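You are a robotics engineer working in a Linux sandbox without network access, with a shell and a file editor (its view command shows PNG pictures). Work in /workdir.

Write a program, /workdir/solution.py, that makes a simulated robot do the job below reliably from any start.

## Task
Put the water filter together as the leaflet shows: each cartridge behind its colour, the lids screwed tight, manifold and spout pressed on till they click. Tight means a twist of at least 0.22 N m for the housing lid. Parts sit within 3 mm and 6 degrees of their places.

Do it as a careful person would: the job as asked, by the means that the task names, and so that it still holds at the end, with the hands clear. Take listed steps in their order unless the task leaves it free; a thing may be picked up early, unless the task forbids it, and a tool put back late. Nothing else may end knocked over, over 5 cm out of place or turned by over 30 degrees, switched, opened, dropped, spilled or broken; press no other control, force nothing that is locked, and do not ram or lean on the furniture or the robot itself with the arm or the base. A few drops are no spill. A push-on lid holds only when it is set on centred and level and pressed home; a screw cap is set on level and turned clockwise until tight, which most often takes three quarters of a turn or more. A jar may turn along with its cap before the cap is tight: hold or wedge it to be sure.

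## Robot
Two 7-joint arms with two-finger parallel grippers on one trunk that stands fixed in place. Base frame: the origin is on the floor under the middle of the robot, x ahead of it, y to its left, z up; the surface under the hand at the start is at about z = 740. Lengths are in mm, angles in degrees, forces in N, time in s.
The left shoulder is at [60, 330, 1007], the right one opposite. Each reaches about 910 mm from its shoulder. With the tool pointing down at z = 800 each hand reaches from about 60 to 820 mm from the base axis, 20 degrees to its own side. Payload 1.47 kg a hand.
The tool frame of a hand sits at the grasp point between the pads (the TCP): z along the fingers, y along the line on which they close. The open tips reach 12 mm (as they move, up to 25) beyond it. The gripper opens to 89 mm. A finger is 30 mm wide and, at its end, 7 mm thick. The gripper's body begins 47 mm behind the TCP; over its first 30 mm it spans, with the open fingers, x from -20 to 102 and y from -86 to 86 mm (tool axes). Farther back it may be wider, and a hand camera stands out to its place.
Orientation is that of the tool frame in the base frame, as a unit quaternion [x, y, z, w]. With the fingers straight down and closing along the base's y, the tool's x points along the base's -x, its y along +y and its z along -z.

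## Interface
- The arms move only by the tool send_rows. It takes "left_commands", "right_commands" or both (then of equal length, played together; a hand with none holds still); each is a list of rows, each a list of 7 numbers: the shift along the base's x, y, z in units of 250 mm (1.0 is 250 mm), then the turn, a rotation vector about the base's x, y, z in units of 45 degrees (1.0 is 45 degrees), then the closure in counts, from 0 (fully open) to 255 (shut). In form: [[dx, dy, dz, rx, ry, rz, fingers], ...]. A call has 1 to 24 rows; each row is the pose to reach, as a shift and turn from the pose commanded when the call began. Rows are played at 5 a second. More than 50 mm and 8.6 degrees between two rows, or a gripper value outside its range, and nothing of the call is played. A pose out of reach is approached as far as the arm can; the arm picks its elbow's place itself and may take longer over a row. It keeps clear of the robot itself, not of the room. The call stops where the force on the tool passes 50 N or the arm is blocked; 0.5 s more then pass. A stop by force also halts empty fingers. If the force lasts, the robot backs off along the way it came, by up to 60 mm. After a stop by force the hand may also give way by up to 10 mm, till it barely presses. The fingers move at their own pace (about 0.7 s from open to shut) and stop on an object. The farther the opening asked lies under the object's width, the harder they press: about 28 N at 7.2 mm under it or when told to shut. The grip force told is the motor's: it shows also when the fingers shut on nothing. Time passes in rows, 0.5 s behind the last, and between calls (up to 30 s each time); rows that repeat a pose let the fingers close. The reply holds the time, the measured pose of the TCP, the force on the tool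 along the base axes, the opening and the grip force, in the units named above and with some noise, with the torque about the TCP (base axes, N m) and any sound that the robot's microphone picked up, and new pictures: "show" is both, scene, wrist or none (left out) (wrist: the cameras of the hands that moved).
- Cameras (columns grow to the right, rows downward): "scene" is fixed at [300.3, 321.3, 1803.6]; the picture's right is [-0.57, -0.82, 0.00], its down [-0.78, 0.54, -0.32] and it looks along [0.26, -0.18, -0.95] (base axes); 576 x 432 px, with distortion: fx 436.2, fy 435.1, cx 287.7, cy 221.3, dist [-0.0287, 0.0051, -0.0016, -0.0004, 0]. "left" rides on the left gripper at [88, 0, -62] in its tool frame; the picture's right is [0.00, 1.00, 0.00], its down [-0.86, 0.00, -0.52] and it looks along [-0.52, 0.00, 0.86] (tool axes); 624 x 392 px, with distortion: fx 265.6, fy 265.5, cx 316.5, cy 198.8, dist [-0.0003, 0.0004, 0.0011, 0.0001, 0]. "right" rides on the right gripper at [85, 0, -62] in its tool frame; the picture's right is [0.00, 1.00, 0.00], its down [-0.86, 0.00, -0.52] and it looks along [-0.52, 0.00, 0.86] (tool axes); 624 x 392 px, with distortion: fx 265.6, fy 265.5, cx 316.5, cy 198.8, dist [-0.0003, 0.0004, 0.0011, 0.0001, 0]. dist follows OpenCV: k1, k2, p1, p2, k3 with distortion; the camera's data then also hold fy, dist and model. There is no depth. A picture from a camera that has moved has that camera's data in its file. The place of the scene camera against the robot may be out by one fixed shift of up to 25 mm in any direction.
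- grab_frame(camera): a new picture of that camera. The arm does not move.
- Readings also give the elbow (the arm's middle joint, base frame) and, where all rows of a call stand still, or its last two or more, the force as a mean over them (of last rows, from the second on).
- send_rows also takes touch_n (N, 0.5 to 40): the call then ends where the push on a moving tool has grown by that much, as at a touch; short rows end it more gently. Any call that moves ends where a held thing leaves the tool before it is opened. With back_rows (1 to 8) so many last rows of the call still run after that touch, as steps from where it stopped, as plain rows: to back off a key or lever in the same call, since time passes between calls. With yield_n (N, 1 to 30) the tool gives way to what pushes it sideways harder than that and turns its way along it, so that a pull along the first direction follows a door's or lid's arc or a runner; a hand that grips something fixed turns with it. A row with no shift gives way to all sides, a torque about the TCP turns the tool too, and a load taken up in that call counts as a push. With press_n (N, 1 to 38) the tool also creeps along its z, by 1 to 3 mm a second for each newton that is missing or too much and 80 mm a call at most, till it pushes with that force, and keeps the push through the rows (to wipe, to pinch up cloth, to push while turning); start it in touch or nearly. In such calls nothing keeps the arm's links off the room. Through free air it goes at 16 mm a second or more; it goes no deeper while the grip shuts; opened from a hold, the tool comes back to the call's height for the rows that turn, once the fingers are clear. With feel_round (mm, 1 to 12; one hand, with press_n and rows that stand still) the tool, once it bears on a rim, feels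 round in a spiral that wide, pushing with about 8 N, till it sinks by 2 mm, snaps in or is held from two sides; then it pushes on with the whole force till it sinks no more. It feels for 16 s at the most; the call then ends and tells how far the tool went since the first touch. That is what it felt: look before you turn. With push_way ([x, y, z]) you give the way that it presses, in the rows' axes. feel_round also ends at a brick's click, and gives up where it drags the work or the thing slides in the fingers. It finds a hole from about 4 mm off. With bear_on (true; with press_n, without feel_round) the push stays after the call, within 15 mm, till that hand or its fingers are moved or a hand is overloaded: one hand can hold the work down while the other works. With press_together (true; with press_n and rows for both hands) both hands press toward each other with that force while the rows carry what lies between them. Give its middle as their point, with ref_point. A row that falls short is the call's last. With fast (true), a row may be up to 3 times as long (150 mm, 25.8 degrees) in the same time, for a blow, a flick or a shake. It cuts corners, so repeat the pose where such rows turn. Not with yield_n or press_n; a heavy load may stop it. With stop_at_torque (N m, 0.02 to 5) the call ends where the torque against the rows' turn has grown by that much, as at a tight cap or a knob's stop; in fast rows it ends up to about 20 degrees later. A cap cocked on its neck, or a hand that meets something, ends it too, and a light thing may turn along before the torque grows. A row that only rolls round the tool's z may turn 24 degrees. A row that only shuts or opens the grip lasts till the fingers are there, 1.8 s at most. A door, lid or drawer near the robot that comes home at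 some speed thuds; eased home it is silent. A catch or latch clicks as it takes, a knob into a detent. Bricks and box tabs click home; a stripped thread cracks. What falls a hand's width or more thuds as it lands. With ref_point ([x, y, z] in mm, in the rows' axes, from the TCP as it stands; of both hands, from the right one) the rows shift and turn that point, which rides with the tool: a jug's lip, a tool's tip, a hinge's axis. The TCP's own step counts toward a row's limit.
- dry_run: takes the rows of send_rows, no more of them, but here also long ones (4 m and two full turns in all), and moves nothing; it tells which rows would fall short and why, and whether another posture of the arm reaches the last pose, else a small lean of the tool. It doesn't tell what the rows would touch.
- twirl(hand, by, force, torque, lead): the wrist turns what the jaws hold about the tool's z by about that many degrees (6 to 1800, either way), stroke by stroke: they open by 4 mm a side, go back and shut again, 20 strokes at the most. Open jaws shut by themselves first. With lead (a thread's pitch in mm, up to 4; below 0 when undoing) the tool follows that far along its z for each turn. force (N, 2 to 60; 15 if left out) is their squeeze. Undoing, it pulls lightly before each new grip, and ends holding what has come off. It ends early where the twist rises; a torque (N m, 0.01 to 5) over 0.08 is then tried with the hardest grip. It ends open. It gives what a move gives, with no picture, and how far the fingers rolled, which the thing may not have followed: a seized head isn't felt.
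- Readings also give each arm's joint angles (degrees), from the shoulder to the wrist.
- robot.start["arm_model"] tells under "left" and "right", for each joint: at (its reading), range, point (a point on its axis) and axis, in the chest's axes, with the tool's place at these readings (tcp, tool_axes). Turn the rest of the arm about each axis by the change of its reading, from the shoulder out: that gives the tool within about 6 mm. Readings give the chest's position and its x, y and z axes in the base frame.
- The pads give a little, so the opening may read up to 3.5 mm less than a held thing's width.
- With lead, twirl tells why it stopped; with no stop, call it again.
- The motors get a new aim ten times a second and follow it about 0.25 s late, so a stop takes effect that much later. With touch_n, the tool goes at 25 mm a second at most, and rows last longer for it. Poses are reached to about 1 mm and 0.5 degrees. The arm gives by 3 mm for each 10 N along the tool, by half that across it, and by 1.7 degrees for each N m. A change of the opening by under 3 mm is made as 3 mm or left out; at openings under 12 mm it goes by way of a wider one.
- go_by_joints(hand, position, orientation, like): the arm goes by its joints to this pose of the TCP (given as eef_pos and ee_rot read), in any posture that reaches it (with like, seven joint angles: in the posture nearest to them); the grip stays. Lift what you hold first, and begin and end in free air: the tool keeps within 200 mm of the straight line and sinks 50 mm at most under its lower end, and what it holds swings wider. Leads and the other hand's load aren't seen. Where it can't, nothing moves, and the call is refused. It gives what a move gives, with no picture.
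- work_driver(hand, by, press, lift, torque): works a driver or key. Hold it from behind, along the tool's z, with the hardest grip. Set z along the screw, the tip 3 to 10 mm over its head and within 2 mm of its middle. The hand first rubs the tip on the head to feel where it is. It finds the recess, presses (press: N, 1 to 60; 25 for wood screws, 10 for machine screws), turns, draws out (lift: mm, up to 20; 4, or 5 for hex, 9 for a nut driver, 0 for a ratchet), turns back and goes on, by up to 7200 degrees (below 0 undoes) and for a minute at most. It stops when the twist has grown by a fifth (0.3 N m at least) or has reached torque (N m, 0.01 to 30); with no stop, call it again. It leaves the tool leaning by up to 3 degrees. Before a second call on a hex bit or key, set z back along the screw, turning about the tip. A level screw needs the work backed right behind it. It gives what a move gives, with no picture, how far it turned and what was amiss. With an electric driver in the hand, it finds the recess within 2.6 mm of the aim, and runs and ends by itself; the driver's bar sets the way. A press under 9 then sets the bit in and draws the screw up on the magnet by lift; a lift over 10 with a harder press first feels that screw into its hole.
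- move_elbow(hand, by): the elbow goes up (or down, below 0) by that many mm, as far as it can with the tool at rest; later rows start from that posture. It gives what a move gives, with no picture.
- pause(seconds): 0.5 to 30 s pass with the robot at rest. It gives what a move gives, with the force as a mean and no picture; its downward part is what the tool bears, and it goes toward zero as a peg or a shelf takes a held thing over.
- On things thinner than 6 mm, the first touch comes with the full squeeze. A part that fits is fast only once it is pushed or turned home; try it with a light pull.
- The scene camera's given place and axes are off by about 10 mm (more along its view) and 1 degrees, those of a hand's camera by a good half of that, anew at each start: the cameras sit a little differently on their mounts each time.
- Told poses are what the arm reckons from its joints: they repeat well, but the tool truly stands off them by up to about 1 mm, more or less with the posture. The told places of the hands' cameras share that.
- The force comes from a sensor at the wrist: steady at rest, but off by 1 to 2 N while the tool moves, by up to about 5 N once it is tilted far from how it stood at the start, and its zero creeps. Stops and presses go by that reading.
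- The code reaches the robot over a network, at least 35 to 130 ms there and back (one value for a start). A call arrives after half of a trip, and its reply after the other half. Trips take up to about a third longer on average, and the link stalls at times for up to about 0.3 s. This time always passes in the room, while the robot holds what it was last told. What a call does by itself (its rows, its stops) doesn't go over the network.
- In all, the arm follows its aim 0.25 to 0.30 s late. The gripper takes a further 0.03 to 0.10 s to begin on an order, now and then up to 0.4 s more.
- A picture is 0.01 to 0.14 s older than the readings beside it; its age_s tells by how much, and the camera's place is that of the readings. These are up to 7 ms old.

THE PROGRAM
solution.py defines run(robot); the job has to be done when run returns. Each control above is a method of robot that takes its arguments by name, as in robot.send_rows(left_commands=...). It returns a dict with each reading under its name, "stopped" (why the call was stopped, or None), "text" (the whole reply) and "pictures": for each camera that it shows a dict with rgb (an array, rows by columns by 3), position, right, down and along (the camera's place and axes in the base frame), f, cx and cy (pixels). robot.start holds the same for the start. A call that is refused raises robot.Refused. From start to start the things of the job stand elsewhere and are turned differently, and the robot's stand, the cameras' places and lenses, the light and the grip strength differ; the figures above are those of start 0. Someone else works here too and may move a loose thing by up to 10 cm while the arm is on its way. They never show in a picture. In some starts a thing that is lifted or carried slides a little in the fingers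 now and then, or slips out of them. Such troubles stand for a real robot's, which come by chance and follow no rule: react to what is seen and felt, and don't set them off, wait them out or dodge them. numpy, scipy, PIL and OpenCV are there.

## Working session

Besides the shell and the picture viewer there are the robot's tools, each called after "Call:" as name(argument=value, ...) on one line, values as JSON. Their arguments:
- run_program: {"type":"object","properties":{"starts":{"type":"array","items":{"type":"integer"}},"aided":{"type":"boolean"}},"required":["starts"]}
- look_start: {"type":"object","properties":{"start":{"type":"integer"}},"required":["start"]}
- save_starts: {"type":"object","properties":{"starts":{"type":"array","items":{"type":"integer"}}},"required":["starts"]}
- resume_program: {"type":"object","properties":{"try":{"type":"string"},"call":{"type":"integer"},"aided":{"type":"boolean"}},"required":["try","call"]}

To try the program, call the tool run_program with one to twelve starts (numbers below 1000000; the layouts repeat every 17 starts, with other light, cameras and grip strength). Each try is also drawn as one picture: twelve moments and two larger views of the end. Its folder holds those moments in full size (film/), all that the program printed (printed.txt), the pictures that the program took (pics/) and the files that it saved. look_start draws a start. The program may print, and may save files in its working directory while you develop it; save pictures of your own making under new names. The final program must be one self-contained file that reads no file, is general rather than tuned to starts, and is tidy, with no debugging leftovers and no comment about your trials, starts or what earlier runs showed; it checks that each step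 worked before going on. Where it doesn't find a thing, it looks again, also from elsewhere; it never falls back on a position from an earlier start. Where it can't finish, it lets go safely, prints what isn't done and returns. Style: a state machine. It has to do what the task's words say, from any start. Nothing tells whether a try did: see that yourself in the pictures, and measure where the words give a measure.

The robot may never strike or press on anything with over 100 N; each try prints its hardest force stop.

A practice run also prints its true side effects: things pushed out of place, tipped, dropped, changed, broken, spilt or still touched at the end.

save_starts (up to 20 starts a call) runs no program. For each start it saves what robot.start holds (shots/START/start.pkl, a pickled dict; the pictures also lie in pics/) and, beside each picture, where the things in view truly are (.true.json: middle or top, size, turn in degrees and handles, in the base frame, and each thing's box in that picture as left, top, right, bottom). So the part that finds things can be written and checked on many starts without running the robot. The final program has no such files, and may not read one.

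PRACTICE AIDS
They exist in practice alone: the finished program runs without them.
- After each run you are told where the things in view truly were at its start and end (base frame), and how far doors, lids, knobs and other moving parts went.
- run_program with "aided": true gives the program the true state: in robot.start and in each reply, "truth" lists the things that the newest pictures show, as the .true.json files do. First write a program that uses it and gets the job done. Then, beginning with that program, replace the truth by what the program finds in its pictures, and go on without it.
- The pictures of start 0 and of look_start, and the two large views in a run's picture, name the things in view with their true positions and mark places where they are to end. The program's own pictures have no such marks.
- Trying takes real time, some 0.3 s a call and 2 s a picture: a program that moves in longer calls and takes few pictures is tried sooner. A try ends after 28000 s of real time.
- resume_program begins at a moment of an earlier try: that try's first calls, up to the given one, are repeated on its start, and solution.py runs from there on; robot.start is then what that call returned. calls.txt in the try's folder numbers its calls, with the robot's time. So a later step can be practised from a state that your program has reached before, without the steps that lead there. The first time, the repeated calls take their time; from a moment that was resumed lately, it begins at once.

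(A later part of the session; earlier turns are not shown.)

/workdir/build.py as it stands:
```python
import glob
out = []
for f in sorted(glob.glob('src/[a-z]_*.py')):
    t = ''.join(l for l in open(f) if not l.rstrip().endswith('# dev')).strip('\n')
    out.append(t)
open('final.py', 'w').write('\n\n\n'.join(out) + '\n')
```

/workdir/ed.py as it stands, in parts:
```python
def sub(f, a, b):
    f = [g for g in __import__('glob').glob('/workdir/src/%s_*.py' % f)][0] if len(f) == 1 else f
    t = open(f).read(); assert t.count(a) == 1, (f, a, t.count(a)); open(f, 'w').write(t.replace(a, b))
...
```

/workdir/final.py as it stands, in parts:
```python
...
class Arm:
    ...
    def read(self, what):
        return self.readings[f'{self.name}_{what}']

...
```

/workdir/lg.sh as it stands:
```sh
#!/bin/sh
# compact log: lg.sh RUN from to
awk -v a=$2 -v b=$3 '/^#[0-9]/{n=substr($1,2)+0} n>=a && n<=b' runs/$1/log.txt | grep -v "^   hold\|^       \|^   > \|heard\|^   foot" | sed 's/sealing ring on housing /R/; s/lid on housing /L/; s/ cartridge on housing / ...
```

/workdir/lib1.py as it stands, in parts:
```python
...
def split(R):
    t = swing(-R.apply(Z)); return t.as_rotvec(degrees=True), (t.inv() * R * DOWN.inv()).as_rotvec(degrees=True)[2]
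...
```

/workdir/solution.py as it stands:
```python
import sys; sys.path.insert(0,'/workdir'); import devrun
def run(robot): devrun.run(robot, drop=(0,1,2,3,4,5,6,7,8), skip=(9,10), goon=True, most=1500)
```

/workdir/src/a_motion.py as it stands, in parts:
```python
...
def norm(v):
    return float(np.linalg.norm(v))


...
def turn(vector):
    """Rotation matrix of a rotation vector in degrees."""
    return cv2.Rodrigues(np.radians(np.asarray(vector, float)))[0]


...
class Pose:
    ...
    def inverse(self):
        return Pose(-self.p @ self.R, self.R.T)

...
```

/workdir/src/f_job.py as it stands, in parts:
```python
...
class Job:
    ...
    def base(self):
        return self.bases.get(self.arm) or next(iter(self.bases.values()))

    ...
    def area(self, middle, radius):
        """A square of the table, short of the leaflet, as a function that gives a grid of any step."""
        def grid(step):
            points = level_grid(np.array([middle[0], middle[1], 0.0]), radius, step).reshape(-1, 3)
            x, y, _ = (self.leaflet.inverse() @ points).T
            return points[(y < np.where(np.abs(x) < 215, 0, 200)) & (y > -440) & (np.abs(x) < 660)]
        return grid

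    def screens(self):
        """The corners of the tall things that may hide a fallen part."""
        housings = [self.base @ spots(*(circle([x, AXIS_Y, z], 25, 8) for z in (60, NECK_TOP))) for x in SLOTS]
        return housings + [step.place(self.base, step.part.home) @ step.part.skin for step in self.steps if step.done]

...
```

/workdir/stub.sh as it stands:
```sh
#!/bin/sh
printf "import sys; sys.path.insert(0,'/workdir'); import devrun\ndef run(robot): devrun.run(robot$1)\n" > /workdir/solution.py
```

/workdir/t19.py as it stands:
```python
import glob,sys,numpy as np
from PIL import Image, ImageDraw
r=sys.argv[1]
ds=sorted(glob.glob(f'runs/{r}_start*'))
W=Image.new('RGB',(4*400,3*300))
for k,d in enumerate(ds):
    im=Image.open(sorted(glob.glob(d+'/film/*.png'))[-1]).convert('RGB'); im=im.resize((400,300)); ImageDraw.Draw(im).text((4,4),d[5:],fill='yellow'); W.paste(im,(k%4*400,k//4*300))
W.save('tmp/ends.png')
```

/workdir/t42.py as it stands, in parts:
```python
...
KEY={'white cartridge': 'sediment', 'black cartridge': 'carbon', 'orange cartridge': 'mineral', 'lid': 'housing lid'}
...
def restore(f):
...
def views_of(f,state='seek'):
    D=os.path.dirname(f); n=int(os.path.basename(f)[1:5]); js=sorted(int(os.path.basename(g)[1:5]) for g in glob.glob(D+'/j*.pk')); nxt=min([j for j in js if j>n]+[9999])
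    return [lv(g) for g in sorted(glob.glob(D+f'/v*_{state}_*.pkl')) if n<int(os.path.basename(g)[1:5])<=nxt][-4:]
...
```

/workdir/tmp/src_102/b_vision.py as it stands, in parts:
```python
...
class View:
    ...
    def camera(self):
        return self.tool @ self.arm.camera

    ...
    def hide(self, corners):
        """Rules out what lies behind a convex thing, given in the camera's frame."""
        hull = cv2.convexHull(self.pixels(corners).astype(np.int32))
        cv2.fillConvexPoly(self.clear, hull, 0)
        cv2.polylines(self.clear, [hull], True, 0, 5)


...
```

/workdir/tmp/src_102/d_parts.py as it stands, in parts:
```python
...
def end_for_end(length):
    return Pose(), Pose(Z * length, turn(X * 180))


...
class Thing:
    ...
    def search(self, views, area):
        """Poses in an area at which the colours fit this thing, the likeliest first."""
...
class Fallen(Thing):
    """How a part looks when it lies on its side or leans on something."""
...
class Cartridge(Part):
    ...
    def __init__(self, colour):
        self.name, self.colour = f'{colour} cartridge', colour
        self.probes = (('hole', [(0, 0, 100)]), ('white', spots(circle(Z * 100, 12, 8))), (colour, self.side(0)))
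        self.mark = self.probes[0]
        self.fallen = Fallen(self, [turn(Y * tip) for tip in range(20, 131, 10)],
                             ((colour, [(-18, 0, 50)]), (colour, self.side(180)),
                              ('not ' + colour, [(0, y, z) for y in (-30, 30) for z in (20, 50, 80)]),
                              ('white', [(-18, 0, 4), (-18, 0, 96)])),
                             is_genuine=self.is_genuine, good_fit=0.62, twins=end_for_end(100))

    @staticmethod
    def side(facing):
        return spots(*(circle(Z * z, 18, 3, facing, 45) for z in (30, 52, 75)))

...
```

```bash
cd /workdir && nproc && cat > t48.py <<'E'
from t42 import *
VAR={
'old':lambda c:(('not '+c,[(0,y,z) for y in(-30,30) for z in(20,50,80)]),),
'ends':lambda c:(('not '+c,[(0,y,z) for y in(-30,30) for z in(20,50,80)]+[(0,y,z) for y in(-10,10) for z in(-18,118)]),),
'ends2':lambda c:(('not '+c,[(8,y,z) for y in(-27,27) for z in(20,50,80)]+[(8,y,z) for y in(-12,0,12) for z in(-16,116)]),),
}
def one(f):
    try: job=restore(f); vs=views_of(f)
    except Exception as e: return None
    part=job.part
    if len(vs)<4 or not isinstance(part,Cartridge): return None
    job.arm=job.left if vs[0].arm.name=='left' else job.right
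    T=[t for v in vs for t in v.truth or [] if KEY[part.name] in t['name']]
    if not T or T[0]['tilt']<15: return None
    c=np.array(T[0]['centre']); area=job.area(np.mean([v.tool.p for v in vs],0),250)
    for view, screen in itertools.product(vs, job.screens()): view.hide(view.camera.inverse() @ screen)
    A=part.fallen; P=A.probes; out={}
    for k,v in VAR.items():
        A.probes=(*P[:2],*v(part.colour),*P[3:]); g=A.search(vs,area)
        out[k]=([i for i,q in enumerate(g) if norm(q@(Z*50)-c)<12]+[-1])[0],len(g)
    return f[5:-8],part.colour,(job.base.inverse()@c).round().tolist(),out
if __name__=='__main__':
    fs=sorted(f for p in sys.argv[1:] for f in glob.glob(f'runs/{p}*/j*_seek.pk'))
    with Pool(2) as p: R=[r for r in p.map(one,fs,1) if r]
    print(len(R))
    for r in R:
        if any(not 0<=v[0]<5 for v in r[3].values()): print(*r)
E
time python t48.py 104 08 07 2>&1 | tail -40
```

```text
2
Still running in the background as job /tmp/bash_jobs.1000/ffb6905fef40 (pid 21500).
```

```bash
cat /tmp/bash_jobs.1000/ffb6905fef40/stdout /tmp/bash_jobs.1000/ffb6905fef40/stderr | cut -c1-170
```

```text
2
60
083_start83/j0086 white [-201.0, 16.0, 32.0] {'old': (32, 150), 'ends': (7, 150), 'ends2': (66, 150)}
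083_start83/j0393 white [-118.0, 118.0, 18.0] {'old': (59, 150), 'ends': (34, 150), 'ends2': (34, 150)}
083_start83/j0531 black [35.0, 84.0, 18.0] {'old': (0, 150), 'ends': (0, 150), 'ends2': (23, 150)}
083_start84/j0060 white [-134.0, 126.0, 18.0] {'old': (32, 150), 'ends': (32, 150), 'ends2': (113, 150)}
083_start84/j0244 black [-54.0, 196.0, 18.0] {'old': (24, 150), 'ends': (13, 150), 'ends2': (8, 150)}
083_start87/j0172 white [-98.0, 116.0, 18.0] {'old': (18, 150), 'ends': (15, 150), 'ends2': (60, 150)}
083_start87/j0278 white [-47.0, 115.0, 18.0] {'old': (27, 150), 'ends': (9, 150), 'ends2': (63, 150)}
083_start87/j0348 black [-353.0, 93.0, 24.0] {'old': (-1, 150), 'ends': (-1, 150), 'ends2': (-1, 150)}
083_start89/j0058 white [-236.0, -48.0, 24.0] {'old': (23, 150), 'ends': (1, 150), 'ends2': (14, 150)}
083_start91/j0056 white [-279.0, 82.0, 24.0] {'old': (81, 150), 'ends': (10, 150), 'ends2': (7, 150)}
083_start91/j0151 black [-98.0, 132.0, 18.0] {'old': (10, 150), 'ends': (4, 150), 'ends2': (9, 150)}
087_start113/j0059 white [-226.0, 13.0, 29.0] {'old': (68, 150), 'ends': (0, 150), 'ends2': (0, 150)}
087_start114/j0112 black [-30.0, 136.0, 18.0] {'old': (33, 150), 'ends': (16, 150), 'ends2': (68, 150)}
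104_start83/j0056 white [-39.0, 127.0, 18.0] {'old': (21, 150), 'ends': (1, 150), 'ends2': (40, 150)}
104_start83/j0195 black [-243.0, 15.0, 24.0] {'old': (2, 102), 'ends': (2, 107), 'ends2': (13, 100)}
104_start84/j0062 white [-125.0, 211.0, 18.0] {'old': (-1, 150), 'ends': (84, 150), 'ends2': (72, 150)}
104_start84/j0182 white [-125.0, 211.0, 18.0] {'old': (-1, 150), 'ends': (-1, 150), 'ends2': (-1, 150)}
104_start85/j0056 white [-4.0, 116.0, 18.0] {'old': (13, 150), 'ends': (2, 150), 'ends2': (42, 150)}
104_start86/j0061 white [-93.0, 105.0, 18.0] {'old': (29, 150), 'ends': (69, 150), 'ends2': (106, 150)}
104_start86/j0083 white [-94.0, 104.0, 18.0] {'old': (19, 150), 'ends': (37, 150), 'ends2': (139, 150)}
104_start87/j0060 white [-49.0, 170.0, 18.0] {'old': (-1, 150), 'ends': (84, 150), 'ends2': (107, 150)}
104_start87/j0107 white [-47.0, 168.0, 18.0] {'old': (-1, 150), 'ends': (-1, 150), 'ends2': (-1, 150)}
104_start87/j0144 white [-49.0, 170.0, 18.0] {'old': (-1, 150), 'ends': (125, 150), 'ends2': (138, 150)}
104_start87/j0189 white [-49.0, 169.0, 18.0] {'old': (-1, 150), 'ends': (-1, 150), 'ends2': (-1, 150)}
104_start87/j0290 white [-47.0, 167.0, 18.0] {'old': (-1, 150), 'ends': (-1, 150), 'ends2': (-1, 150)}
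104_start88/j0061 white [-192.0, 88.0, 32.0] {'old': (53, 150), 'ends': (7, 150), 'ends2': (48, 150)}
104_start89/j0057 white [-354.0, 12.0, 24.0] {'old': (-1, 150), 'ends': (71, 150), 'ends2': (116, 150)}
104_start90/j0058 white [-117.0, 130.0, 18.0] {'old': (37, 150), 'ends': (77, 150), 'ends2': (-1, 150)}
104_start90/j0084 white [-117.0, 130.0, 18.0] {'old': (14, 150), 'ends': (2, 150), 'ends2': (17, 150)}
104_start91/j0057 white [10.0, 190.0, 18.0] {'old': (-1, 150), 'ends': (18, 150), 'ends2': (32, 150)}
104_start91/j0091 white [10.0, 190.0, 18.0] {'old': (-1, 150), 'ends': (133, 150), 'ends2': (115, 150)}
104_start91/j0126 white [10.0, 190.0, 18.0] {'old': (-1, 150), 'ends': (132, 150), 'ends2': (118, 150)}
104_start91/j0174 white [10.0, 190.0, 18.0] {'old': (-1, 150), 'ends': (-1, 150), 'ends2': (118, 150)}
104_start91/j0207 white [10.0, 190.0, 18.0] {'old': (-1, 150), 'ends': (135, 150), 'ends2': (114, 150)}
104_start91/j0255 white [10.0, 190.0, 18.0] {'old': (-1, 150), 'ends': (-1, 150), 'ends2': (124, 150)}
104_start91/j0320 black [-123.0, 164.0, 18.0] {'old': (8, 150), 'ends': (7, 150), 'ends2': (13, 150)}
104_start91/j0356 black [-224.0, 108.0, 30.0] {'old': (14, 133), 'ends': (11, 146), 'ends2': (24, 148)}
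104_start92/j0056 white [-51.0, 85.0, 18.0] {'old': (60, 150), 'ends': (29, 150), 'ends2': (80, 150)}

real	12m40.531s
user	24m44.396s
sys	0m1.528s
```

```bash
cd /workdir && python - <<'E'
from ed import sub
sub('src/d_parts.py', '''        self.fallen = Fallen(self, [turn(Y * tip) for tip in range(20, 131, 10)],
                             ((colour, [(-18, 0, 50)]), (colour, self.side(180)),
                              ('not ' + colour, [(0, y, z) for y in (-30, 30) for z in (20, 50, 80)]),
                              ('white', [(-18, 0, 4), (-18, 0, 96)])),
                             is_genuine=self.is_genuine, good_fit=0.62, twins=end_for_end(100))
''', '''        around = [*itertools.product([0], (-30, 30), (20, 50, 80)), *itertools.product([0], (-10, 10), (-18, 118))]
        self.fallen = Fallen(self, [turn(Y * tip) for tip in range(20, 131, 10)],
                             ((colour, [(-18, 0, 50)]), (colour, self.side(180)), ('not ' + colour, around),
                              ('white', [(-18, 0, 4), (-18, 0, 96)])),
                             is_genuine=self.is_genuine, good_fit=0.62, twins=end_for_end(100), most_guesses=260)
''')
E
./stub.sh ", resume='104_start87', skip=(1,2,3,4,5,6,7,8,9,10), most=260"
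```

```text
(no output)
```

Call:
resume_program(try="104_start87", call=60, aided=true)

```text
start 87: the program ran to its end; ended at 599 s after 155 calls; force stops 0; side effects: none; picture: runs/105_start87/film.png
truly, at the start (base frame, mm): water filter base middle [499.0, 55.0, 817.0], turned -91.0 degrees; sediment cartridge middle [595.0, 360.0, 796.0], turned -90.0 degrees; sealing ring middle [660.0, 496.0, 753.0], turned -169.0 degrees; carbon cartridge middle [605.0, 295.0, 796.0], turned 25.0 degrees; sealing ring middle [393.0, 414.0, 755.0], turned -104.0 degrees; mineral cartridge middle [595.0, 443.0, 796.0], turned -90.0 degrees; sealing ring middle [630.0, 213.0, 753.0], turned 170.0 degrees; housing lid middle [460.0, -177.0, 772.0], turned -90.0 degrees; housing lid middle [460.0, -260.0, 772.0], turned -90.0 degrees; housing lid middle [474.0, -354.0, 772.0], turned 149.0 degrees; pipe manifold middle [550.0, -260.0, 767.0], turned -90.0 degrees; swivel spout middle [625.0, -256.0, 795.0], turned -180.0 degrees; cartridge tray middle [535.0, 360.0, 748.0], turned -90.0 degrees; filter lid tray middle [535.0, -260.0, 758.0], turned -90.0 degrees; water filter leaflet middle [798.0, 73.0, 873.0], turned -87.0 degrees
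truly, at the end (base frame, mm): water filter base middle [499.0, 55.0, 817.0], turned -91.0 degrees; sediment cartridge middle [512.0, 160.0, 820.0], turned 160.0 degrees; sealing ring middle [660.0, 496.0, 753.0], turned -169.0 degrees; carbon cartridge middle [605.0, 295.0, 796.0], turned 25.0 degrees; sealing ring middle [393.0, 414.0, 755.0], turned -104.0 degrees; mineral cartridge middle [595.0, 443.0, 796.0], turned -90.0 degrees; sealing ring middle [634.0, 212.0, 753.0], turned 171.0 degrees; housing lid middle [460.0, -177.0, 772.0], turned -90.0 degrees; housing lid middle [474.0, -354.0, 772.0], turned 149.0 degrees; pipe manifold middle [550.0, -260.0, 767.0], turned -90.0 degrees; cartridge tray middle [535.0, 360.0, 748.0], turned -90.0 degrees
```

```bash
cd /workdir && ./lg.sh 105_start87 0 400 | cut -c1-200; ./stub.sh ", resume='104_start91', skip=(1,2,3,4,5,6,7,8,9,10), most=260"
```

```text
 |resume /workdir/runs/104_start87/j0060_seek.pk 0.20000000000001705
#0 0s seek [white C1] | loose [([662.0, 145.0, 759.0], 90, 'err [-1.1 -1.3 0.9] tilt 90.5/90')]
#8 124s find [white C1] | left [662. 145.3 759.9] err [-1. -1.1 1.6] tilt 90.3/90
#19 180s pick [white C1]
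#19 180s drag [white C1]
#27 229s find [white C1] | left [639.9 148.7 759.4] err [-0.7 -0.9 1.3] tilt 90.0/90
#35 249s pick [white C1] | tool [646.6 98.4 774.4] lean [-15.9 -2.1 0. ] twist 119 opening 36.5 held [-53.1 0. 1.1]
#47 300s align [white C1]
#47 300s put_down [white C1] | #48 send_rows stopped: stopped in row 5 (left hand): the held thing left the tool; the commanded pose is now  | TROUBLE it slipped out of the fingers left [644.5 88.5 83
#48 303s recover [white C1]
#50 307s seek [white C1] | loose [([640.0, 159.0, 759.0], 90, 'err [-1.2 -1.7 1.3] tilt 90.0/90')]
#58 325s find [white C1] | left [640.6 159.6 759.2] err [-0.9 -1.2 1.3] tilt 89.9/90
#69 381s pick [white C1] | tool [646.6 84.4 772.6] lean [-31.9 -2.9 0. ] twist 118 opening 36.5 held [-71. -0. -28.9]
#84 435s align [white C1]
#84 435s put_down [white C1]
#90 449s find [white C1] | left [592.9 34.8 759. ] err [-1.4 -1.6 1.3] tilt 89.7/90
#101 476s pick [white C1] | tool [630.8 119.2 772.9] lean [-29.2 13.2 0. ] twist 86 opening 36.5 held [71.1 0. 60. ]
#115 534s align [white C1]
#132 562s set_on [white C1]
#135 566s lift_off [white C1]
#136 568s align [white C1]
#145 580s set_on [white C1]
#150 590s check [white C1] | q 0.83 off [ 0.6 1.1 -0.1] err [-0.7 -0.5 -0.1] tilt 0.5/0 high 351
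#154 595s finish [white C1]
```

Call:
resume_program(try="104_start91", call=57, aided=true)

```text
start 91: the program ran to its end; ended at 305 s after 65 calls; force stops 0; side effects: none; picture: runs/106_start91/film.png
truly, at the start (base frame, mm): water filter base middle [452.0, 198.0, 817.0], turned -91.0 degrees; sediment cartridge middle [545.0, 510.0, 796.0], turned -90.0 degrees; sealing ring middle [472.0, 658.0, 753.0], turned 77.0 degrees; carbon cartridge middle [563.0, 410.0, 796.0], turned 134.0 degrees; sealing ring middle [340.0, 274.0, 742.0], turned 12.0 degrees; mineral cartridge middle [545.0, 593.0, 796.0], turned -90.0 degrees; sealing ring middle [487.0, 420.0, 748.0], turned 75.0 degrees; housing lid middle [437.0, -30.0, 772.0], turned -115.0 degrees; housing lid middle [410.0, -110.0, 772.0], turned -90.0 degrees; housing lid middle [410.0, -193.0, 772.0], turned -90.0 degrees; pipe manifold middle [500.0, -110.0, 767.0], turned -90.0 degrees; swivel spout middle [575.0, -106.0, 795.0], turned -180.0 degrees; cartridge tray middle [485.0, 510.0, 748.0], turned -90.0 degrees; filter lid tray middle [485.0, -110.0, 758.0], turned -90.0 degrees
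truly, at the end (base frame, mm): water filter base middle [452.0, 198.0, 817.0], turned -91.0 degrees; sediment cartridge middle [465.0, 303.0, 820.0], turned 163.0 degrees; sealing ring middle [472.0, 658.0, 753.0], turned 77.0 degrees; carbon cartridge middle [563.0, 410.0, 796.0], turned 134.0 degrees; sealing ring middle [340.0, 274.0, 742.0], turned 12.0 degrees; mineral cartridge middle [545.0, 593.0, 796.0], turned -90.0 degrees; sealing ring middle [487.0, 420.0, 748.0], turned 75.0 degrees; housing lid middle [437.0, -30.0, 772.0], turned -115.0 degrees; housing lid middle [410.0, -110.0, 772.0], turned -90.0 degrees; housing lid middle [410.0, -193.0, 772.0], turned -90.0 degrees; pipe manifold middle [500.0, -110.0, 767.0], turned -90.0 degrees; swivel spout middle [575.0, -106.0, 795.0], turned -180.0 degrees; cartridge tray middle [485.0, 510.0, 748.0], turned -90.0 degrees
```

```bash
cd /workdir && python build.py && cp final.py solution.py && awk 'length>120' final.py; ls runs/104_start85/j*_seek.pk | tail -2; timeout 560 python t42.py 104_start85 101 2>&1 | cut -c1-170 | tail -22
```

```text
runs/104_start85/j0639_seek.pk
runs/104_start85/j0755_seek.pk
67 Counter({'lid': 46, 'manifold': 16, 'sealing ring': 2, 'white cartridge': 1, 'black cartridge': 1, 'orange cartridge': 1}) max time 32.4
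101_start106/j0238 lid FOUND [610. 102. 871.] err [ 0.3 -0.1  0.9] tilt 72/72 q 0.80 [([-57.0, 27.0, 130.0], 72)] 9.6
101_start107/j0150 lid FOUND [571. 169. 868.] err [-0.7  0.4  0.3] tilt 76/76 q 0.81 [([22.0, 13.0, 128.0], 76)] 9.7
101_start107/j0577 manifold FOUND [559. 196. 902.] err [-0.6  0.1  1. ] tilt 5/6 q 0.80 [([-5.0, 2.0, 161.0], 6)] 15.9
```

Call:
run_program(starts=[157,158,159,160,161,162,163,164,165,166,167,168])

```text
start 157: the program ran to its end; ended at 983 s after 470 calls; force stops 0; side effects: none; picture: runs/107_start157/film.png
truly, at the start (base frame, mm): water filter base middle [574.0, 50.0, 817.0], turned -97.0 degrees; sediment cartridge middle [629.0, 342.0, 796.0], turned -115.0 degrees; sealing ring middle [544.0, 525.0, 742.0], turned -15.0 degrees; carbon cartridge middle [642.0, 247.0, 796.0], turned 162.0 degrees; sealing ring middle [429.0, 348.0, 757.0], turned -29.0 degrees; mineral cartridge middle [630.0, 438.0, 796.0], turned -91.0 degrees; sealing ring middle [734.0, 340.0, 742.0], turned 173.0 degrees; housing lid middle [506.0, -179.0, 772.0], turned -91.0 degrees; housing lid middle [504.0, -262.0, 772.0], turned -91.0 degrees; housing lid middle [503.0, -345.0, 772.0], turned -91.0 degrees; pipe manifold middle [594.0, -264.0, 767.0], turned -91.0 degrees; swivel spout middle [669.0, -262.0, 795.0], turned 179.0 degrees; filter lid tray middle [579.0, -263.0, 758.0], turned -91.0 degrees
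truly, at the end (base frame, mm): water filter base middle [571.0, 50.0, 817.0], turned -97.0 degrees; sediment cartridge middle [592.0, 152.0, 820.0], turned -131.0 degrees; sealing ring middle [592.0, 153.0, 837.0], turned -60.0 degrees; carbon cartridge middle [581.0, 68.0, 820.0], turned 136.0 degrees; sealing ring middle [571.0, -15.0, 837.0], turned -104.0 degrees; mineral cartridge middle [572.0, -16.0, 820.0], turned -138.0 degrees; sealing ring middle [582.0, 68.0, 837.0], turned 22.0 degrees; housing lid middle [592.0, 153.0, 866.0], turned 53.0 degrees; housing lid middle [572.0, -16.0, 866.0], turned 109.0 degrees; housing lid middle [582.0, 69.0, 866.0], turned 115.0 degrees; pipe manifold middle [578.0, 39.0, 902.0], turned -97.0 degrees; swivel spout middle [531.0, -72.0, 959.0], turned -96.0 degrees; cartridge tray middle [568.0, 357.0, 748.0], turned -91.0 degrees
The water filter is put together.

start 158: the program ran to its end; ended at 1033 s after 503 calls; force stops 0; side effects: none; picture: runs/107_start158/film.png
truly, at the start (base frame, mm): water filter base middle [557.0, 190.0, 817.0], turned -88.0 degrees; sediment cartridge middle [649.0, 499.0, 796.0], turned -135.0 degrees; sealing ring middle [574.0, 603.0, 753.0], turned 101.0 degrees; carbon cartridge middle [645.0, 427.0, 796.0], turned -90.0 degrees; sealing ring middle [433.0, 354.0, 751.0], turned 50.0 degrees; mineral cartridge middle [645.0, 593.0, 796.0], turned -90.0 degrees; sealing ring middle [519.0, 692.0, 742.0], turned -172.0 degrees; housing lid middle [511.0, -8.0, 772.0], turned -20.0 degrees; housing lid middle [510.0, -110.0, 772.0], turned -90.0 degrees; housing lid middle [495.0, -212.0, 772.0], turned 2.0 degrees; pipe manifold middle [600.0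, -110.0, 767.0], turned -90.0 degrees; swivel spout middle [675.0, -106.0, 795.0], turned -180.0 degrees; filter lid tray middle [585.0, -110.0, 758.0], turned -90.0 degrees; cartridge tray middle [585.0, 510.0, 748.0], turned -90.0 degrees
truly, at the end (base frame, mm): water filter base middle [556.0, 190.0, 817.0], turned -88.0 degrees; sediment cartridge middle [562.0, 296.0, 820.0], turned -153.0 degrees; sealing ring middle [567.0, 126.0, 837.0], turned -64.0 degrees; carbon cartridge middle [564.0, 210.0, 820.0], turned -118.0 degrees; sealing ring middle [562.0, 296.0, 837.0], turned 47.0 degrees; mineral cartridge middle [567.0, 126.0, 820.0], turned -140.0 degrees; sealing ring middle [565.0, 212.0, 837.0], turned 122.0 degrees; housing lid middle [562.0, 296.0, 866.0], turned 136.0 degrees; housing lid middle [564.0, 211.0, 866.0], turned 114.0 degrees; housing lid middle [567.0, 126.0, 866.0], turned -169.0 degrees; pipe manifold middle [565.0, 181.0, 902.0], turned -88.0 degrees; swivel spout middle [536.0, 64.0, 959.0], turned -87.0 degrees; cartridge tray middle [585.0, 510.0, 748.0], turned -90.0 degrees
sealing ring on housing 3: it is not where it was seen
sealing ring on housing 3: it is not where it was seen
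spout: something came up with it
The water filter is put together.

start 159: the program ran to its end; ended at 970 s after 468 calls; force stops 0; side effects: none; picture: runs/107_start159/film.png
truly, at the start (base frame, mm): water filter base middle [452.0, 198.0, 817.0], turned -91.0 degrees; sediment cartridge middle [545.0, 510.0, 796.0], turned -90.0 degrees; sealing ring middle [472.0, 658.0, 753.0], turned 77.0 degrees; carbon cartridge middle [563.0, 410.0, 796.0], turned 134.0 degrees; sealing ring middle [340.0, 274.0, 742.0], turned 12.0 degrees; mineral cartridge middle [545.0, 593.0, 796.0], turned -90.0 degrees; sealing ring middle [487.0, 420.0, 748.0], turned 75.0 degrees; housing lid middle [437.0, -30.0, 772.0], turned -115.0 degrees; housing lid middle [410.0, -110.0, 772.0], turned -90.0 degrees; housing lid middle [410.0, -193.0, 772.0], turned -90.0 degrees; pipe manifold middle [500.0, -110.0, 767.0], turned -90.0 degrees; swivel spout middle [575.0, -106.0, 795.0], turned -180.0 degrees; cartridge tray middle [485.0, 510.0, 748.0], turned -90.0 degrees; filter lid tray middle [485.0, -110.0, 758.0], turned -90.0 degrees
truly, at the end (base frame, mm): water filter base middle [452.0, 197.0, 817.0], turned -92.0 degrees; sediment cartridge middle [463.0, 302.0, 820.0], turned -127.0 degrees; sealing ring middle [461.0, 217.0, 837.0], turned 42.0 degrees; carbon cartridge middle [462.0, 217.0, 820.0], turned 102.0 degrees; sealing ring middle [459.0, 133.0, 837.0], turned -4.0 degrees; mineral cartridge middle [459.0, 131.0, 820.0], turned -141.0 degrees; sealing ring middle [465.0, 303.0, 837.0], turned -9.0 degrees; housing lid middle [464.0, 302.0, 866.0], turned 67.0 degrees; housing lid middle [459.0, 132.0, 866.0], turned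 84.0 degrees; housing lid middle [461.0, 217.0, 866.0], turned 132.0 degrees; pipe manifold middle [460.0, 187.0, 902.0], turned -92.0 degrees; swivel spout middle [424.0, 73.0, 959.0], turned -92.0 degrees; cartridge tray middle [485.0, 510.0, 748.0], turned -90.0 degrees
sealing ring on housing 2: it is not where it was seen
sealing ring on housing 2: it is not where it was seen
The water filter is put together.

start 160: the program ran to its end; ended at 958 s after 463 calls; force stops 0; side effects: none; picture: runs/107_start160/film.png
truly, at the start (base frame, mm): water filter base middle [576.0, 38.0, 817.0], turned -91.0 degrees; sediment cartridge middle [645.0, 360.0, 796.0], turned -90.0 degrees; sealing ring middle [434.0, 292.0, 752.0], turned 74.0 degrees; carbon cartridge middle [662.0, 253.0, 796.0], turned 45.0 degrees; sealing ring middle [477.0, 441.0, 754.0], turned 48.0 degrees; mineral cartridge middle [646.0, 413.0, 796.0], turned 18.0 degrees; sealing ring middle [724.0, 355.0, 757.0], turned -155.0 degrees; housing lid middle [513.0, -163.0, 772.0], turned -63.0 degrees; housing lid middle [510.0, -260.0, 772.0], turned -90.0 degrees; housing lid middle [510.0, -343.0, 772.0], turned -90.0 degrees; pipe manifold middle [600.0, -260.0, 767.0], turned -90.0 degrees; swivel spout middle [675.0, -256.0, 795.0], turned -180.0 degrees; cartridge tray middle [585.0, 360.0, 748.0], turned -90.0 degrees; filter lid tray middle [585.0, -260.0, 758.0], turned -90.0 degrees
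truly, at the end (base frame, mm): water filter base middle [574.0, 38.0, 817.0], turned -90.0 degrees; sediment cartridge middle [585.0, 142.0, 820.0], turned -139.0 degrees; carbon cartridge middle [583.0, 57.0, 820.0], turned 37.0 degrees; sealing ring middle [584.0, 57.0, 837.0], turned -37.0 degrees; mineral cartridge middle [583.0, -27.0, 820.0], turned -32.0 degrees; sealing ring middle [583.0, -27.0, 837.0], turned 127.0 degrees; housing lid middle [583.0, -27.0, 866.0], turned 168.0 degrees; housing lid middle [584.0, 58.0, 866.0], turned 105.0 degrees; housing lid middle [584.0, 143.0, 866.0], turned 132.0 degrees; pipe manifold middle [583.0, 28.0, 902.0], turned -90.0 degrees; swivel spout middle [550.0, -88.0, 959.0], turned -89.0 degrees; cartridge tray middle [585.0, 360.0, 748.0], turned -90.0 degrees
The water filter is put together.

start 161: the program ran to its end; ended at 998 s after 481 calls; force stops 0; side effects: none; picture: runs/107_start161/film.png
truly, at the start (base frame, mm): water filter base middle [631.0, 99.0, 817.0], turned -94.0 degrees; sediment cartridge middle [730.0, 445.0, 796.0], turned 35.0 degrees; sealing ring middle [845.0, 398.0, 751.0], turned 77.0 degrees; carbon cartridge middle [745.0, 327.0, 796.0], turned -90.0 degrees; sealing ring middle [829.0, 500.0, 754.0], turned -73.0 degrees; mineral cartridge middle [700.0, 640.0, 790.0], turned -36.0 degrees; sealing ring middle [717.0, 516.0, 754.0], turned 79.0 degrees; housing lid middle [588.0, -132.0, 772.0], turned -86.0 degrees; housing lid middle [594.0, -215.0, 772.0], turned -86.0 degrees; housing lid middle [599.0, -297.0, 772.0], turned -86.0 degrees; pipe manifold middle [683.0, -209.0, 767.0], turned -86.0 degrees; swivel spout middle [758.0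, -200.0, 795.0], turned -176.0 degrees
truly, at the end (base frame, mm): water filter base middle [630.0, 99.0, 817.0], turned -94.0 degrees; sediment cartridge middle [645.0, 204.0, 820.0], turned 15.0 degrees; sealing ring middle [641.0, 119.0, 837.0], turned -38.0 degrees; carbon cartridge middle [641.0, 117.0, 820.0], turned -102.0 degrees; sealing ring middle [636.0, 33.0, 837.0], turned 173.0 degrees; mineral cartridge middle [635.0, 35.0, 820.0], turned -93.0 degrees; sealing ring middle [645.0, 204.0, 837.0], turned 29.0 degrees; housing lid middle [646.0, 203.0, 866.0], turned 48.0 degrees; housing lid middle [641.0, 118.0, 866.0], turned -20.0 degrees; housing lid middle [635.0, 34.0, 866.0], turned 118.0 degrees; pipe manifold middle [639.0, 88.0, 902.0], turned -94.0 degrees; swivel spout middle [598.0, -24.0, 959.0], turned -93.0 degrees
The water filter is put together.

start 162: the program ran to its end; ended at 900 s after 434 calls; force stops 0; side effects: none; picture: runs/107_start162/film.png
truly, at the start (base frame, mm): water filter base middle [435.0, 161.0, 817.0], turned -90.0 degrees; sediment cartridge middle [523.0, 465.0, 796.0], turned 18.0 degrees; sealing ring middle [456.0, 567.0, 758.0], turned 89.0 degrees; carbon cartridge middle [543.0, 377.0, 796.0], turned -89.0 degrees; sealing ring middle [363.0, 465.0, 755.0], turned 149.0 degrees; mineral cartridge middle [535.0, 550.0, 796.0], turned -72.0 degrees; sealing ring middle [361.0, 364.0, 756.0], turned 141.0 degrees; housing lid middle [404.0, -72.0, 772.0], turned -94.0 degrees; housing lid middle [398.0, -155.0, 772.0], turned -94.0 degrees; housing lid middle [393.0, -238.0, 772.0], turned -94.0 degrees; pipe manifold middle [488.0, -161.0, 767.0], turned -94.0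 degrees; swivel spout middle [563.0, -162.0, 795.0], turned 176.0 degrees; cartridge tray middle [482.0, 459.0, 748.0], turned -89.0 degrees; filter lid tray middle [473.0, -160.0, 758.0], turned -94.0 degrees; water filter leaflet middle [748.0, 163.0, 873.0], turned -94.0 degrees
truly, at the end (base frame, mm): water filter base middle [433.0, 163.0, 817.0], turned -90.0 degrees; sediment cartridge middle [442.0, 267.0, 820.0], turned -3.0 degrees; sealing ring middle [442.0, 183.0, 837.0], turned 42.0 degrees; carbon cartridge middle [441.0, 183.0, 820.0], turned -120.0 degrees; sealing ring middle [443.0, 98.0, 837.0], turned 29.0 degrees; mineral cartridge middle [442.0, 97.0, 820.0], turned -134.0 degrees; sealing ring middle [443.0, 268.0, 837.0], turned 69.0 degrees; housing lid middle [442.0, 98.0, 866.0], turned 83.0 degrees; housing lid middle [442.0, 183.0, 866.0], turned 115.0 degrees; housing lid middle [442.0, 268.0, 866.0], turned 122.0 degrees; pipe manifold middle [442.0, 153.0, 902.0], turned -90.0 degrees; swivel spout middle [408.0, 38.0, 959.0], turned -90.0 degrees; cartridge tray middle [482.0, 459.0, 748.0], turned -89.0 degrees
The water filter is put together.

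start 163: the program ran to its end; ended at 880 s after 426 calls; force stops 0; side effects: none; picture: runs/107_start163/film.png
truly, at the start (base frame, mm): water filter base middle [476.0, 207.0, 817.0], turned -88.0 degrees; sediment cartridge middle [559.0, 484.0, 796.0], turned 111.0 degrees; sealing ring middle [558.0, 569.0, 748.0], turned 70.0 degrees; carbon cartridge middle [544.0, 412.0, 796.0], turned 139.0 degrees; sealing ring middle [391.0, 498.0, 754.0], turned -55.0 degrees; mineral cartridge middle [478.0, 735.0, 790.0], turned 116.0 degrees; sealing ring middle [630.0, 460.0, 754.0], turned 167.0 degrees; housing lid middle [410.0, -23.0, 772.0], turned -79.0 degrees; housing lid middle [390.0, -98.0, 772.0], turned -93.0 degrees; housing lid middle [385.0, -181.0, 772.0], turned -93.0 degrees; pipe manifold middle [479.0, -102.0, 767.0], turned -93.0 degrees; swivel spout middle [554.0, -102.0, 795.0], turned 177.0 degrees; cartridge tray middle [485.0, 510.0, 748.0], turned -90.0 degrees; filter lid tray middle [465.0, -101.0, 758.0], turned -93.0 degrees; water filter leaflet middle [747.0, 183.0, 873.0], turned -88.0 degrees
truly, at the end (base frame, mm): water filter base middle [475.0, 207.0, 817.0], turned -87.0 degrees; sediment cartridge middle [478.0, 313.0, 820.0], turned 94.0 degrees; sealing ring middle [482.0, 229.0, 837.0], turned 32.0 degrees; carbon cartridge middle [484.0, 227.0, 820.0], turned 114.0 degrees; sealing ring middle [478.0, 313.0, 837.0], turned -77.0 degrees; mineral cartridge middle [487.0, 143.0, 820.0], turned 51.0 degrees; sealing ring middle [487.0, 142.0, 837.0], turned 85.0 degrees; housing lid middle [479.0, 313.0, 866.0], turned 98.0 degrees; housing lid middle [487.0, 143.0, 866.0], turned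 86.0 degrees; housing lid middle [483.0, 228.0, 866.0], turned 123.0 degrees; pipe manifold middle [484.0, 198.0, 902.0], turned -88.0 degrees; swivel spout middle [456.0, 82.0, 959.0], turned -88.0 degrees; cartridge tray middle [485.0, 510.0, 748.0], turned -90.0 degrees
The water filter is put together.

start 164: the program ran to its end; ended at 1001 s after 505 calls; force stops 0; side effects: none; picture: runs/107_start164/film.png
truly, at the start (base frame, mm): water filter base middle [496.0, 101.0, 817.0], turned -97.0 degrees; sediment cartridge middle [580.0, 440.0, 796.0], turned -62.0 degrees; sealing ring middle [633.0, 223.0, 742.0], turned 26.0 degrees; carbon cartridge middle [600.0, 351.0, 796.0], turned -46.0 degrees; sealing ring middle [421.0, 437.0, 755.0], turned 91.0 degrees; mineral cartridge middle [466.0, 612.0, 790.0], turned -116.0 degrees; sealing ring middle [679.0, 538.0, 752.0], turned -128.0 degrees; housing lid middle [451.0, -131.0, 772.0], turned -90.0 degrees; housing lid middle [450.0, -214.0, 772.0], turned -90.0 degrees; housing lid middle [450.0, -297.0, 772.0], turned -90.0 degrees; pipe manifold middle [540.0, -214.0, 767.0], turned -90.0 degrees; swivel spout middle [615.0, -210.0, 795.0], turned -180.0 degrees; cartridge tray middle [535.0, 410.0, 748.0], turned -90.0 degrees; filter lid tray middle [525.0, -214.0, 758.0], turned -90.0 degrees
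truly, at the end (base frame, mm): water filter base middle [493.0, 100.0, 817.0], turned -99.0 degrees; sediment cartridge middle [518.0, 204.0, 820.0], turned -90.0 degrees; sealing ring middle [517.0, 202.0, 837.0], turned 11.0 degrees; carbon cartridge middle [504.0, 120.0, 820.0], turned -75.0 degrees; sealing ring middle [505.0, 118.0, 837.0], turned -79.0 degrees; mineral cartridge middle [492.0, 36.0, 820.0], turned 166.0 degrees; sealing ring middle [492.0, 36.0, 837.0], turned 164.0 degrees; housing lid middle [492.0, 35.0, 866.0], turned 82.0 degrees; housing lid middle [505.0, 119.0, 866.0], turned 125.0 degrees; housing lid middle [517.0, 203.0, 866.0], turned 123.0 degrees; pipe manifold middle [500.0, 89.0, 902.0], turned -99.0 degrees; swivel spout middle [450.0, -20.0, 959.0], turned -98.0 degrees; cartridge tray middle [535.0, 410.0, 748.0], turned -90.0 degrees
manifold: it is not where it was seen
The water filter is put together.

start 165: the program ran to its end; ended at 871 s after 435 calls; force stops 0; side effects: none; picture: runs/107_start165/film.png
truly, at the start (base frame, mm): water filter base middle [561.0, 95.0, 817.0], turned -90.0 degrees; sediment cartridge middle [630.0, 441.0, 796.0], turned -7.0 degrees; sealing ring middle [730.0, 393.0, 742.0], turned 75.0 degrees; carbon cartridge middle [616.0, 312.0, 796.0], turned -92.0 degrees; sealing ring middle [428.0, 201.0, 742.0], turned -173.0 degrees; mineral cartridge middle [766.0, 473.0, 790.0], turned -174.0 degrees; sealing ring middle [456.0, 393.0, 753.0], turned -74.0 degrees; housing lid middle [526.0, -127.0, 772.0], turned -108.0 degrees; housing lid middle [521.0, -224.0, 772.0], turned 94.0 degrees; housing lid middle [520.0, -304.0, 772.0], turned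 94.0 degrees; pipe manifold middle [592.0, -216.0, 767.0], turned -90.0 degrees; swivel spout middle [667.0, -211.0, 795.0], turned -179.0 degrees; filter lid tray middle [577.0, -216.0, 758.0], turned -90.0 degrees; cartridge tray middle [560.0, 397.0, 748.0], turned -92.0 degrees
truly, at the end (base frame, mm): water filter base middle [559.0, 95.0, 817.0], turned -89.0 degrees; sediment cartridge middle [567.0, 200.0, 820.0], turned -35.0 degrees; sealing ring middle [568.0, 117.0, 837.0], turned 30.0 degrees; carbon cartridge middle [567.0, 114.0, 820.0], turned -109.0 degrees; sealing ring middle [567.0, 199.0, 837.0], turned -166.0 degrees; mineral cartridge middle [569.0, 30.0, 820.0], turned 150.0 degrees; sealing ring middle [569.0, 30.0, 837.0], turned -163.0 degrees; housing lid middle [567.0, 200.0, 866.0], turned 96.0 degrees; housing lid middle [569.0, 30.0, 866.0], turned -75.0 degrees; housing lid middle [568.0, 115.0, 866.0], turned -46.0 degrees; pipe manifold middle [568.0, 85.0, 902.0], turned -89.0 degrees; swivel spout middle [537.0, -30.0, 959.0], turned -90.0 degrees; cartridge tray middle [560.0, 397.0, 748.0], turned -92.0 degrees
The water filter is put together.

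start 166: the program ran to its end; ended at 898 s after 430 calls; force stops 0; side effects: none; picture: runs/107_start166/film.png
truly, at the start (base frame, mm): water filter base middle [591.0, 56.0, 817.0], turned -87.0 degrees; sediment cartridge middle [679.0, 361.0, 796.0], turned -93.0 degrees; sealing ring middle [606.0, 533.0, 742.0], turned -12.0 degrees; carbon cartridge middle [695.0, 277.0, 796.0], turned -90.0 degrees; sealing ring middle [804.0, 370.0, 742.0], turned 51.0 degrees; mineral cartridge middle [691.0, 471.0, 796.0], turned -98.0 degrees; sealing ring middle [712.0, 52.0, 742.0], turned 103.0 degrees; housing lid middle [533.0, -184.0, 772.0], turned -84.0 degrees; housing lid middle [542.0, -266.0, 772.0], turned -84.0 degrees; housing lid middle [550.0, -349.0, 772.0], turned -84.0 degrees; pipe manifold middle [631.0, -257.0, 767.0], turned -84.0 degrees; swivel spout middle [705.0, -246.0, 795.0], turned -174.0 degrees; filter lid tray middle [616.0, -259.0, 758.0], turned -84.0 degrees; cartridge tray middle [635.0, 360.0, 748.0], turned -90.0 degrees
truly, at the end (base frame, mm): water filter base middle [586.0, 55.0, 817.0], turned -89.0 degrees; sediment cartridge middle [594.0, 160.0, 820.0], turned -121.0 degrees; sealing ring middle [594.0, 159.0, 837.0], turned -62.0 degrees; carbon cartridge middle [595.0, 74.0, 820.0], turned -108.0 degrees; sealing ring middle [596.0, -11.0, 837.0], turned -97.0 degrees; mineral cartridge middle [596.0, -11.0, 820.0], turned -137.0 degrees; sealing ring middle [596.0, 75.0, 837.0], turned -6.0 degrees; housing lid middle [594.0, 160.0, 866.0], turned 56.0 degrees; housing lid middle [595.0, 75.0, 866.0], turned 136.0 degrees; housing lid middle [596.0, -10.0, 866.0], turned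 118.0 degrees; pipe manifold middle [595.0, 45.0, 902.0], turned -89.0 degrees; swivel spout middle [563.0, -70.0, 959.0], turned -89.0 degrees
The water filter is put together.

start 167: the program ran to its end; ended at 924 s after 467 calls; force stops 0; side effects: none; picture: runs/107_start167/film.png
truly, at the start (base frame, mm): water filter base middle [526.0, 10.0, 817.0], turned -88.0 degrees; sediment cartridge middle [577.0, 308.0, 796.0], turned 31.0 degrees; sealing ring middle [390.0, 373.0, 754.0], turned 84.0 degrees; carbon cartridge middle [595.0, 227.0, 796.0], turned -90.0 degrees; sealing ring middle [469.0, 356.0, 755.0], turned -157.0 degrees; mineral cartridge middle [526.0, 527.0, 790.0], turned -96.0 degrees; sealing ring middle [390.0, 134.0, 742.0], turned 137.0 degrees; housing lid middle [450.0, -222.0, 772.0], turned -95.0 degrees; housing lid middle [443.0, -305.0, 772.0], turned -95.0 degrees; housing lid middle [450.0, -392.0, 772.0], turned 81.0 degrees; pipe manifold middle [533.0, -312.0, 767.0], turned -95.0 degrees; swivel spout middle [608.0, -314.0, 795.0], turned 176.0 degrees; filter lid tray middle [518.0, -311.0, 758.0], turned -95.0 degrees; cartridge tray middle [535.0, 310.0, 748.0], turned -90.0 degrees
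truly, at the end (base frame, mm): water filter base middle [524.0, 9.0, 817.0], turned -88.0 degrees; sealing ring middle [532.0, 29.0, 837.0], turned -97.0 degrees; carbon cartridge middle [533.0, 28.0, 820.0], turned -117.0 degrees; sealing ring middle [535.0, -56.0, 837.0], turned 110.0 degrees; mineral cartridge middle [535.0, -56.0, 820.0], turned -158.0 degrees; sealing ring middle [529.0, 114.0, 837.0], turned 139.0 degrees; housing lid middle [535.0, -56.0, 866.0], turned 91.0 degrees; housing lid middle [529.0, 114.0, 866.0], turned 117.0 degrees; housing lid middle [532.0, 29.0, 866.0], turned -63.0 degrees; pipe manifold middle [533.0, -1.0, 902.0], turned -88.0 degrees; swivel spout middle [504.0, -117.0, 959.0], turned -88.0 degrees; filter lid tray middle [518.0, -311.0, 758.0], turned -95.0 degrees; cartridge tray middle [535.0, 310.0, 748.0], turned -90.0 degrees
The water filter is put together.

start 168: the program ran to its end; ended at 960 s after 463 calls; force stops 0; side effects: none; picture: runs/107_start168/film.png
truly, at the start (base frame, mm): water filter base middle [561.0, 197.0, 817.0], turned -93.0 degrees; sediment cartridge middle [627.0, 541.0, 796.0], turned -81.0 degrees; sealing ring middle [512.0, 658.0, 753.0], turned 134.0 degrees; carbon cartridge middle [629.0, 443.0, 796.0], turned 92.0 degrees; sealing ring middle [499.0, 500.0, 755.0], turned 13.0 degrees; mineral cartridge middle [645.0, 593.0, 796.0], turned -90.0 degrees; sealing ring middle [432.0, 353.0, 742.0], turned 158.0 degrees; housing lid middle [536.0, -13.0, 772.0], turned 121.0 degrees; housing lid middle [510.0, -110.0, 772.0], turned -90.0 degrees; housing lid middle [534.0, -198.0, 772.0], turned 127.0 degrees; pipe manifold middle [600.0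, -110.0, 767.0], turned -90.0 degrees; swivel spout middle [675.0, -106.0, 795.0], turned -180.0 degrees; filter lid tray middle [585.0, -110.0, 758.0], turned -90.0 degrees; cartridge tray middle [585.0, 510.0, 748.0], turned -90.0 degrees
truly, at the end (base frame, mm): water filter base middle [560.0, 196.0, 817.0], turned -93.0 degrees; sediment cartridge middle [574.0, 302.0, 820.0], turned -114.0 degrees; sealing ring middle [566.0, 131.0, 837.0], turned 61.0 degrees; carbon cartridge middle [570.0, 217.0, 820.0], turned 69.0 degrees; sealing ring middle [570.0, 217.0, 837.0], turned -60.0 degrees; mineral cartridge middle [566.0, 132.0, 820.0], turned -145.0 degrees; sealing ring middle [574.0, 301.0, 837.0], turned 171.0 degrees; housing lid middle [575.0, 301.0, 866.0], turned -51.0 degrees; housing lid middle [570.0, 216.0, 866.0], turned 117.0 degrees; housing lid middle [566.0, 131.0, 866.0], turned -72.0 degrees; pipe manifold middle [569.0, 186.0, 902.0], turned -93.0 degrees; swivel spout middle [529.0, 73.0, 959.0], turned -93.0 degrees; cartridge tray middle [585.0, 510.0, 748.0], turned -90.0 degrees
The water filter is put together.
```

```bash
cd /workdir && cp final.py fallback_107.py && cmp final.py solution.py && python t19.py 107 && python - <<'E'
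import glob,cv2,numpy as np
ims=[]
for s in (160,167):
    fs=sorted(glob.glob(f'runs/107_start{s}/pics/*.png'),key=lambda f:int(f.split('/')[-1].split('_')[0]))
    tw=[int(l.split()[0]) for l in open(f'runs/107_start{s}/calls.txt') if 'twirl' in l]
    pre=[f for f in fs if int(f.split('/')[-1].split('_')[0])<tw[0]-22 and 'left' in f]
    for f in (pre[-2],fs[-2]):
        im=cv2.imread(f); cv2.putText(im,f[9:],(5,15),0,.5,(0,255,255),1); ims.append(im)
cv2.imwrite('tmp/a.png',np.vstack([np.hstack(ims[:2]),np.hstack(ims[2:])]))
E
python - <<'E'
import ast,re
src=open('/workdir/solution.py').read(); t=ast.parse(src)
names=[n.name for n in ast.walk(t) if isinstance(n,(ast.FunctionDef,ast.ClassDef))]
names+=[x.id for n in t.body if isinstance(n,ast.Assign) for x in ast.walk(n.targets[0]) if isinstance(x,ast.Name)]
print('unused:',[n for n in set(names) if len(re.findall(r'\b'+n+r'\b',src))<2 and not n.startswith('__')])
print('imports:',[l for l in src.split('\n') if l.startswith(('import','from'))])
print([l.strip() for l in src.split('\n') if '#' in l]); print(max(map(len,src.split('\n'))), re.findall(r'truth|pickle|open\(|sleep',src))
E
```

```text
unused: []
imports: ['import collections', 'import contextlib', 'import functools', 'import itertools', 'import math', 'import cv2', 'import numpy as np', 'from scipy.optimize import least_squares', 'from scipy.spatial.transform import Rotation']
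['# ---------------------------------------------------------------------------------------------', '# Geometry', '# ---------------------------------------------------------------------------------------------', '# ---------------------------------------------------------------------------------------------', '# The robot', '# ---------------------------------------------------------------------------------------------', '# ---------------------------------------------------------------------------------------------', '# Pictures', '# ---------------------------------------------------------------------------------------------', 'self.clear = np.zeros(self.rgb.shape[:2], np.float32)       # 1 where the room is in sight', '# ---------------------------------------------------------------------------------------------', '# Fitting outlines to edges', '# ---------------------------------------------------------------------------------------------', '# An outline is an array with one row for each point: its place, and the way the edge runs there.', '# ---------------------------------------------------------------------------------------------', '# The base: x runs toward the riser, y away from the labels', '# ---------------------------------------------------------------------------------------------', '# ---------------------------------------------------------------------------------------------', '# The loose things', '# ---------------------------------------------------------------------------------------------', '# ---------------------------------------------------------------------------------------------', '# Keeping clear', '# ---------------------------------------------------------------------------------------------', '# An obstacle is an upright block with rounded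 corners: x, y, yaw, half length, half width, radius, top.', '# ---------------------------------------------------------------------------------------------', '# The job', '# ---------------------------------------------------------------------------------------------', 'USELESS_GRIP = 200    # the cost of a grip in which a part cannot be set on', "self.bases = {}             # the base's pose as each arm sees it", 'self.leaflet = None         # where the room that is left to the leaflet begins', "self.trays = {}             # the trays' poses, by the arm on whose side they stand", 'self.views = []             # the latest pictures of the part to be picked', "self.chosen = None          # that part's pose", 'self.held = None            # its pose in the tool while it is in the fingers', 'self.shunned = []           # grips that have failed on it', 'self.misses = 0             # how often it has met a rim since it was picked', 'self.lost_at = None         # where it was last, if it has gone astray', '# ----- what is known of the table -----', '# ----- getting about -----', '# ----- planning -----', '# ----- states -----']
120 []
```

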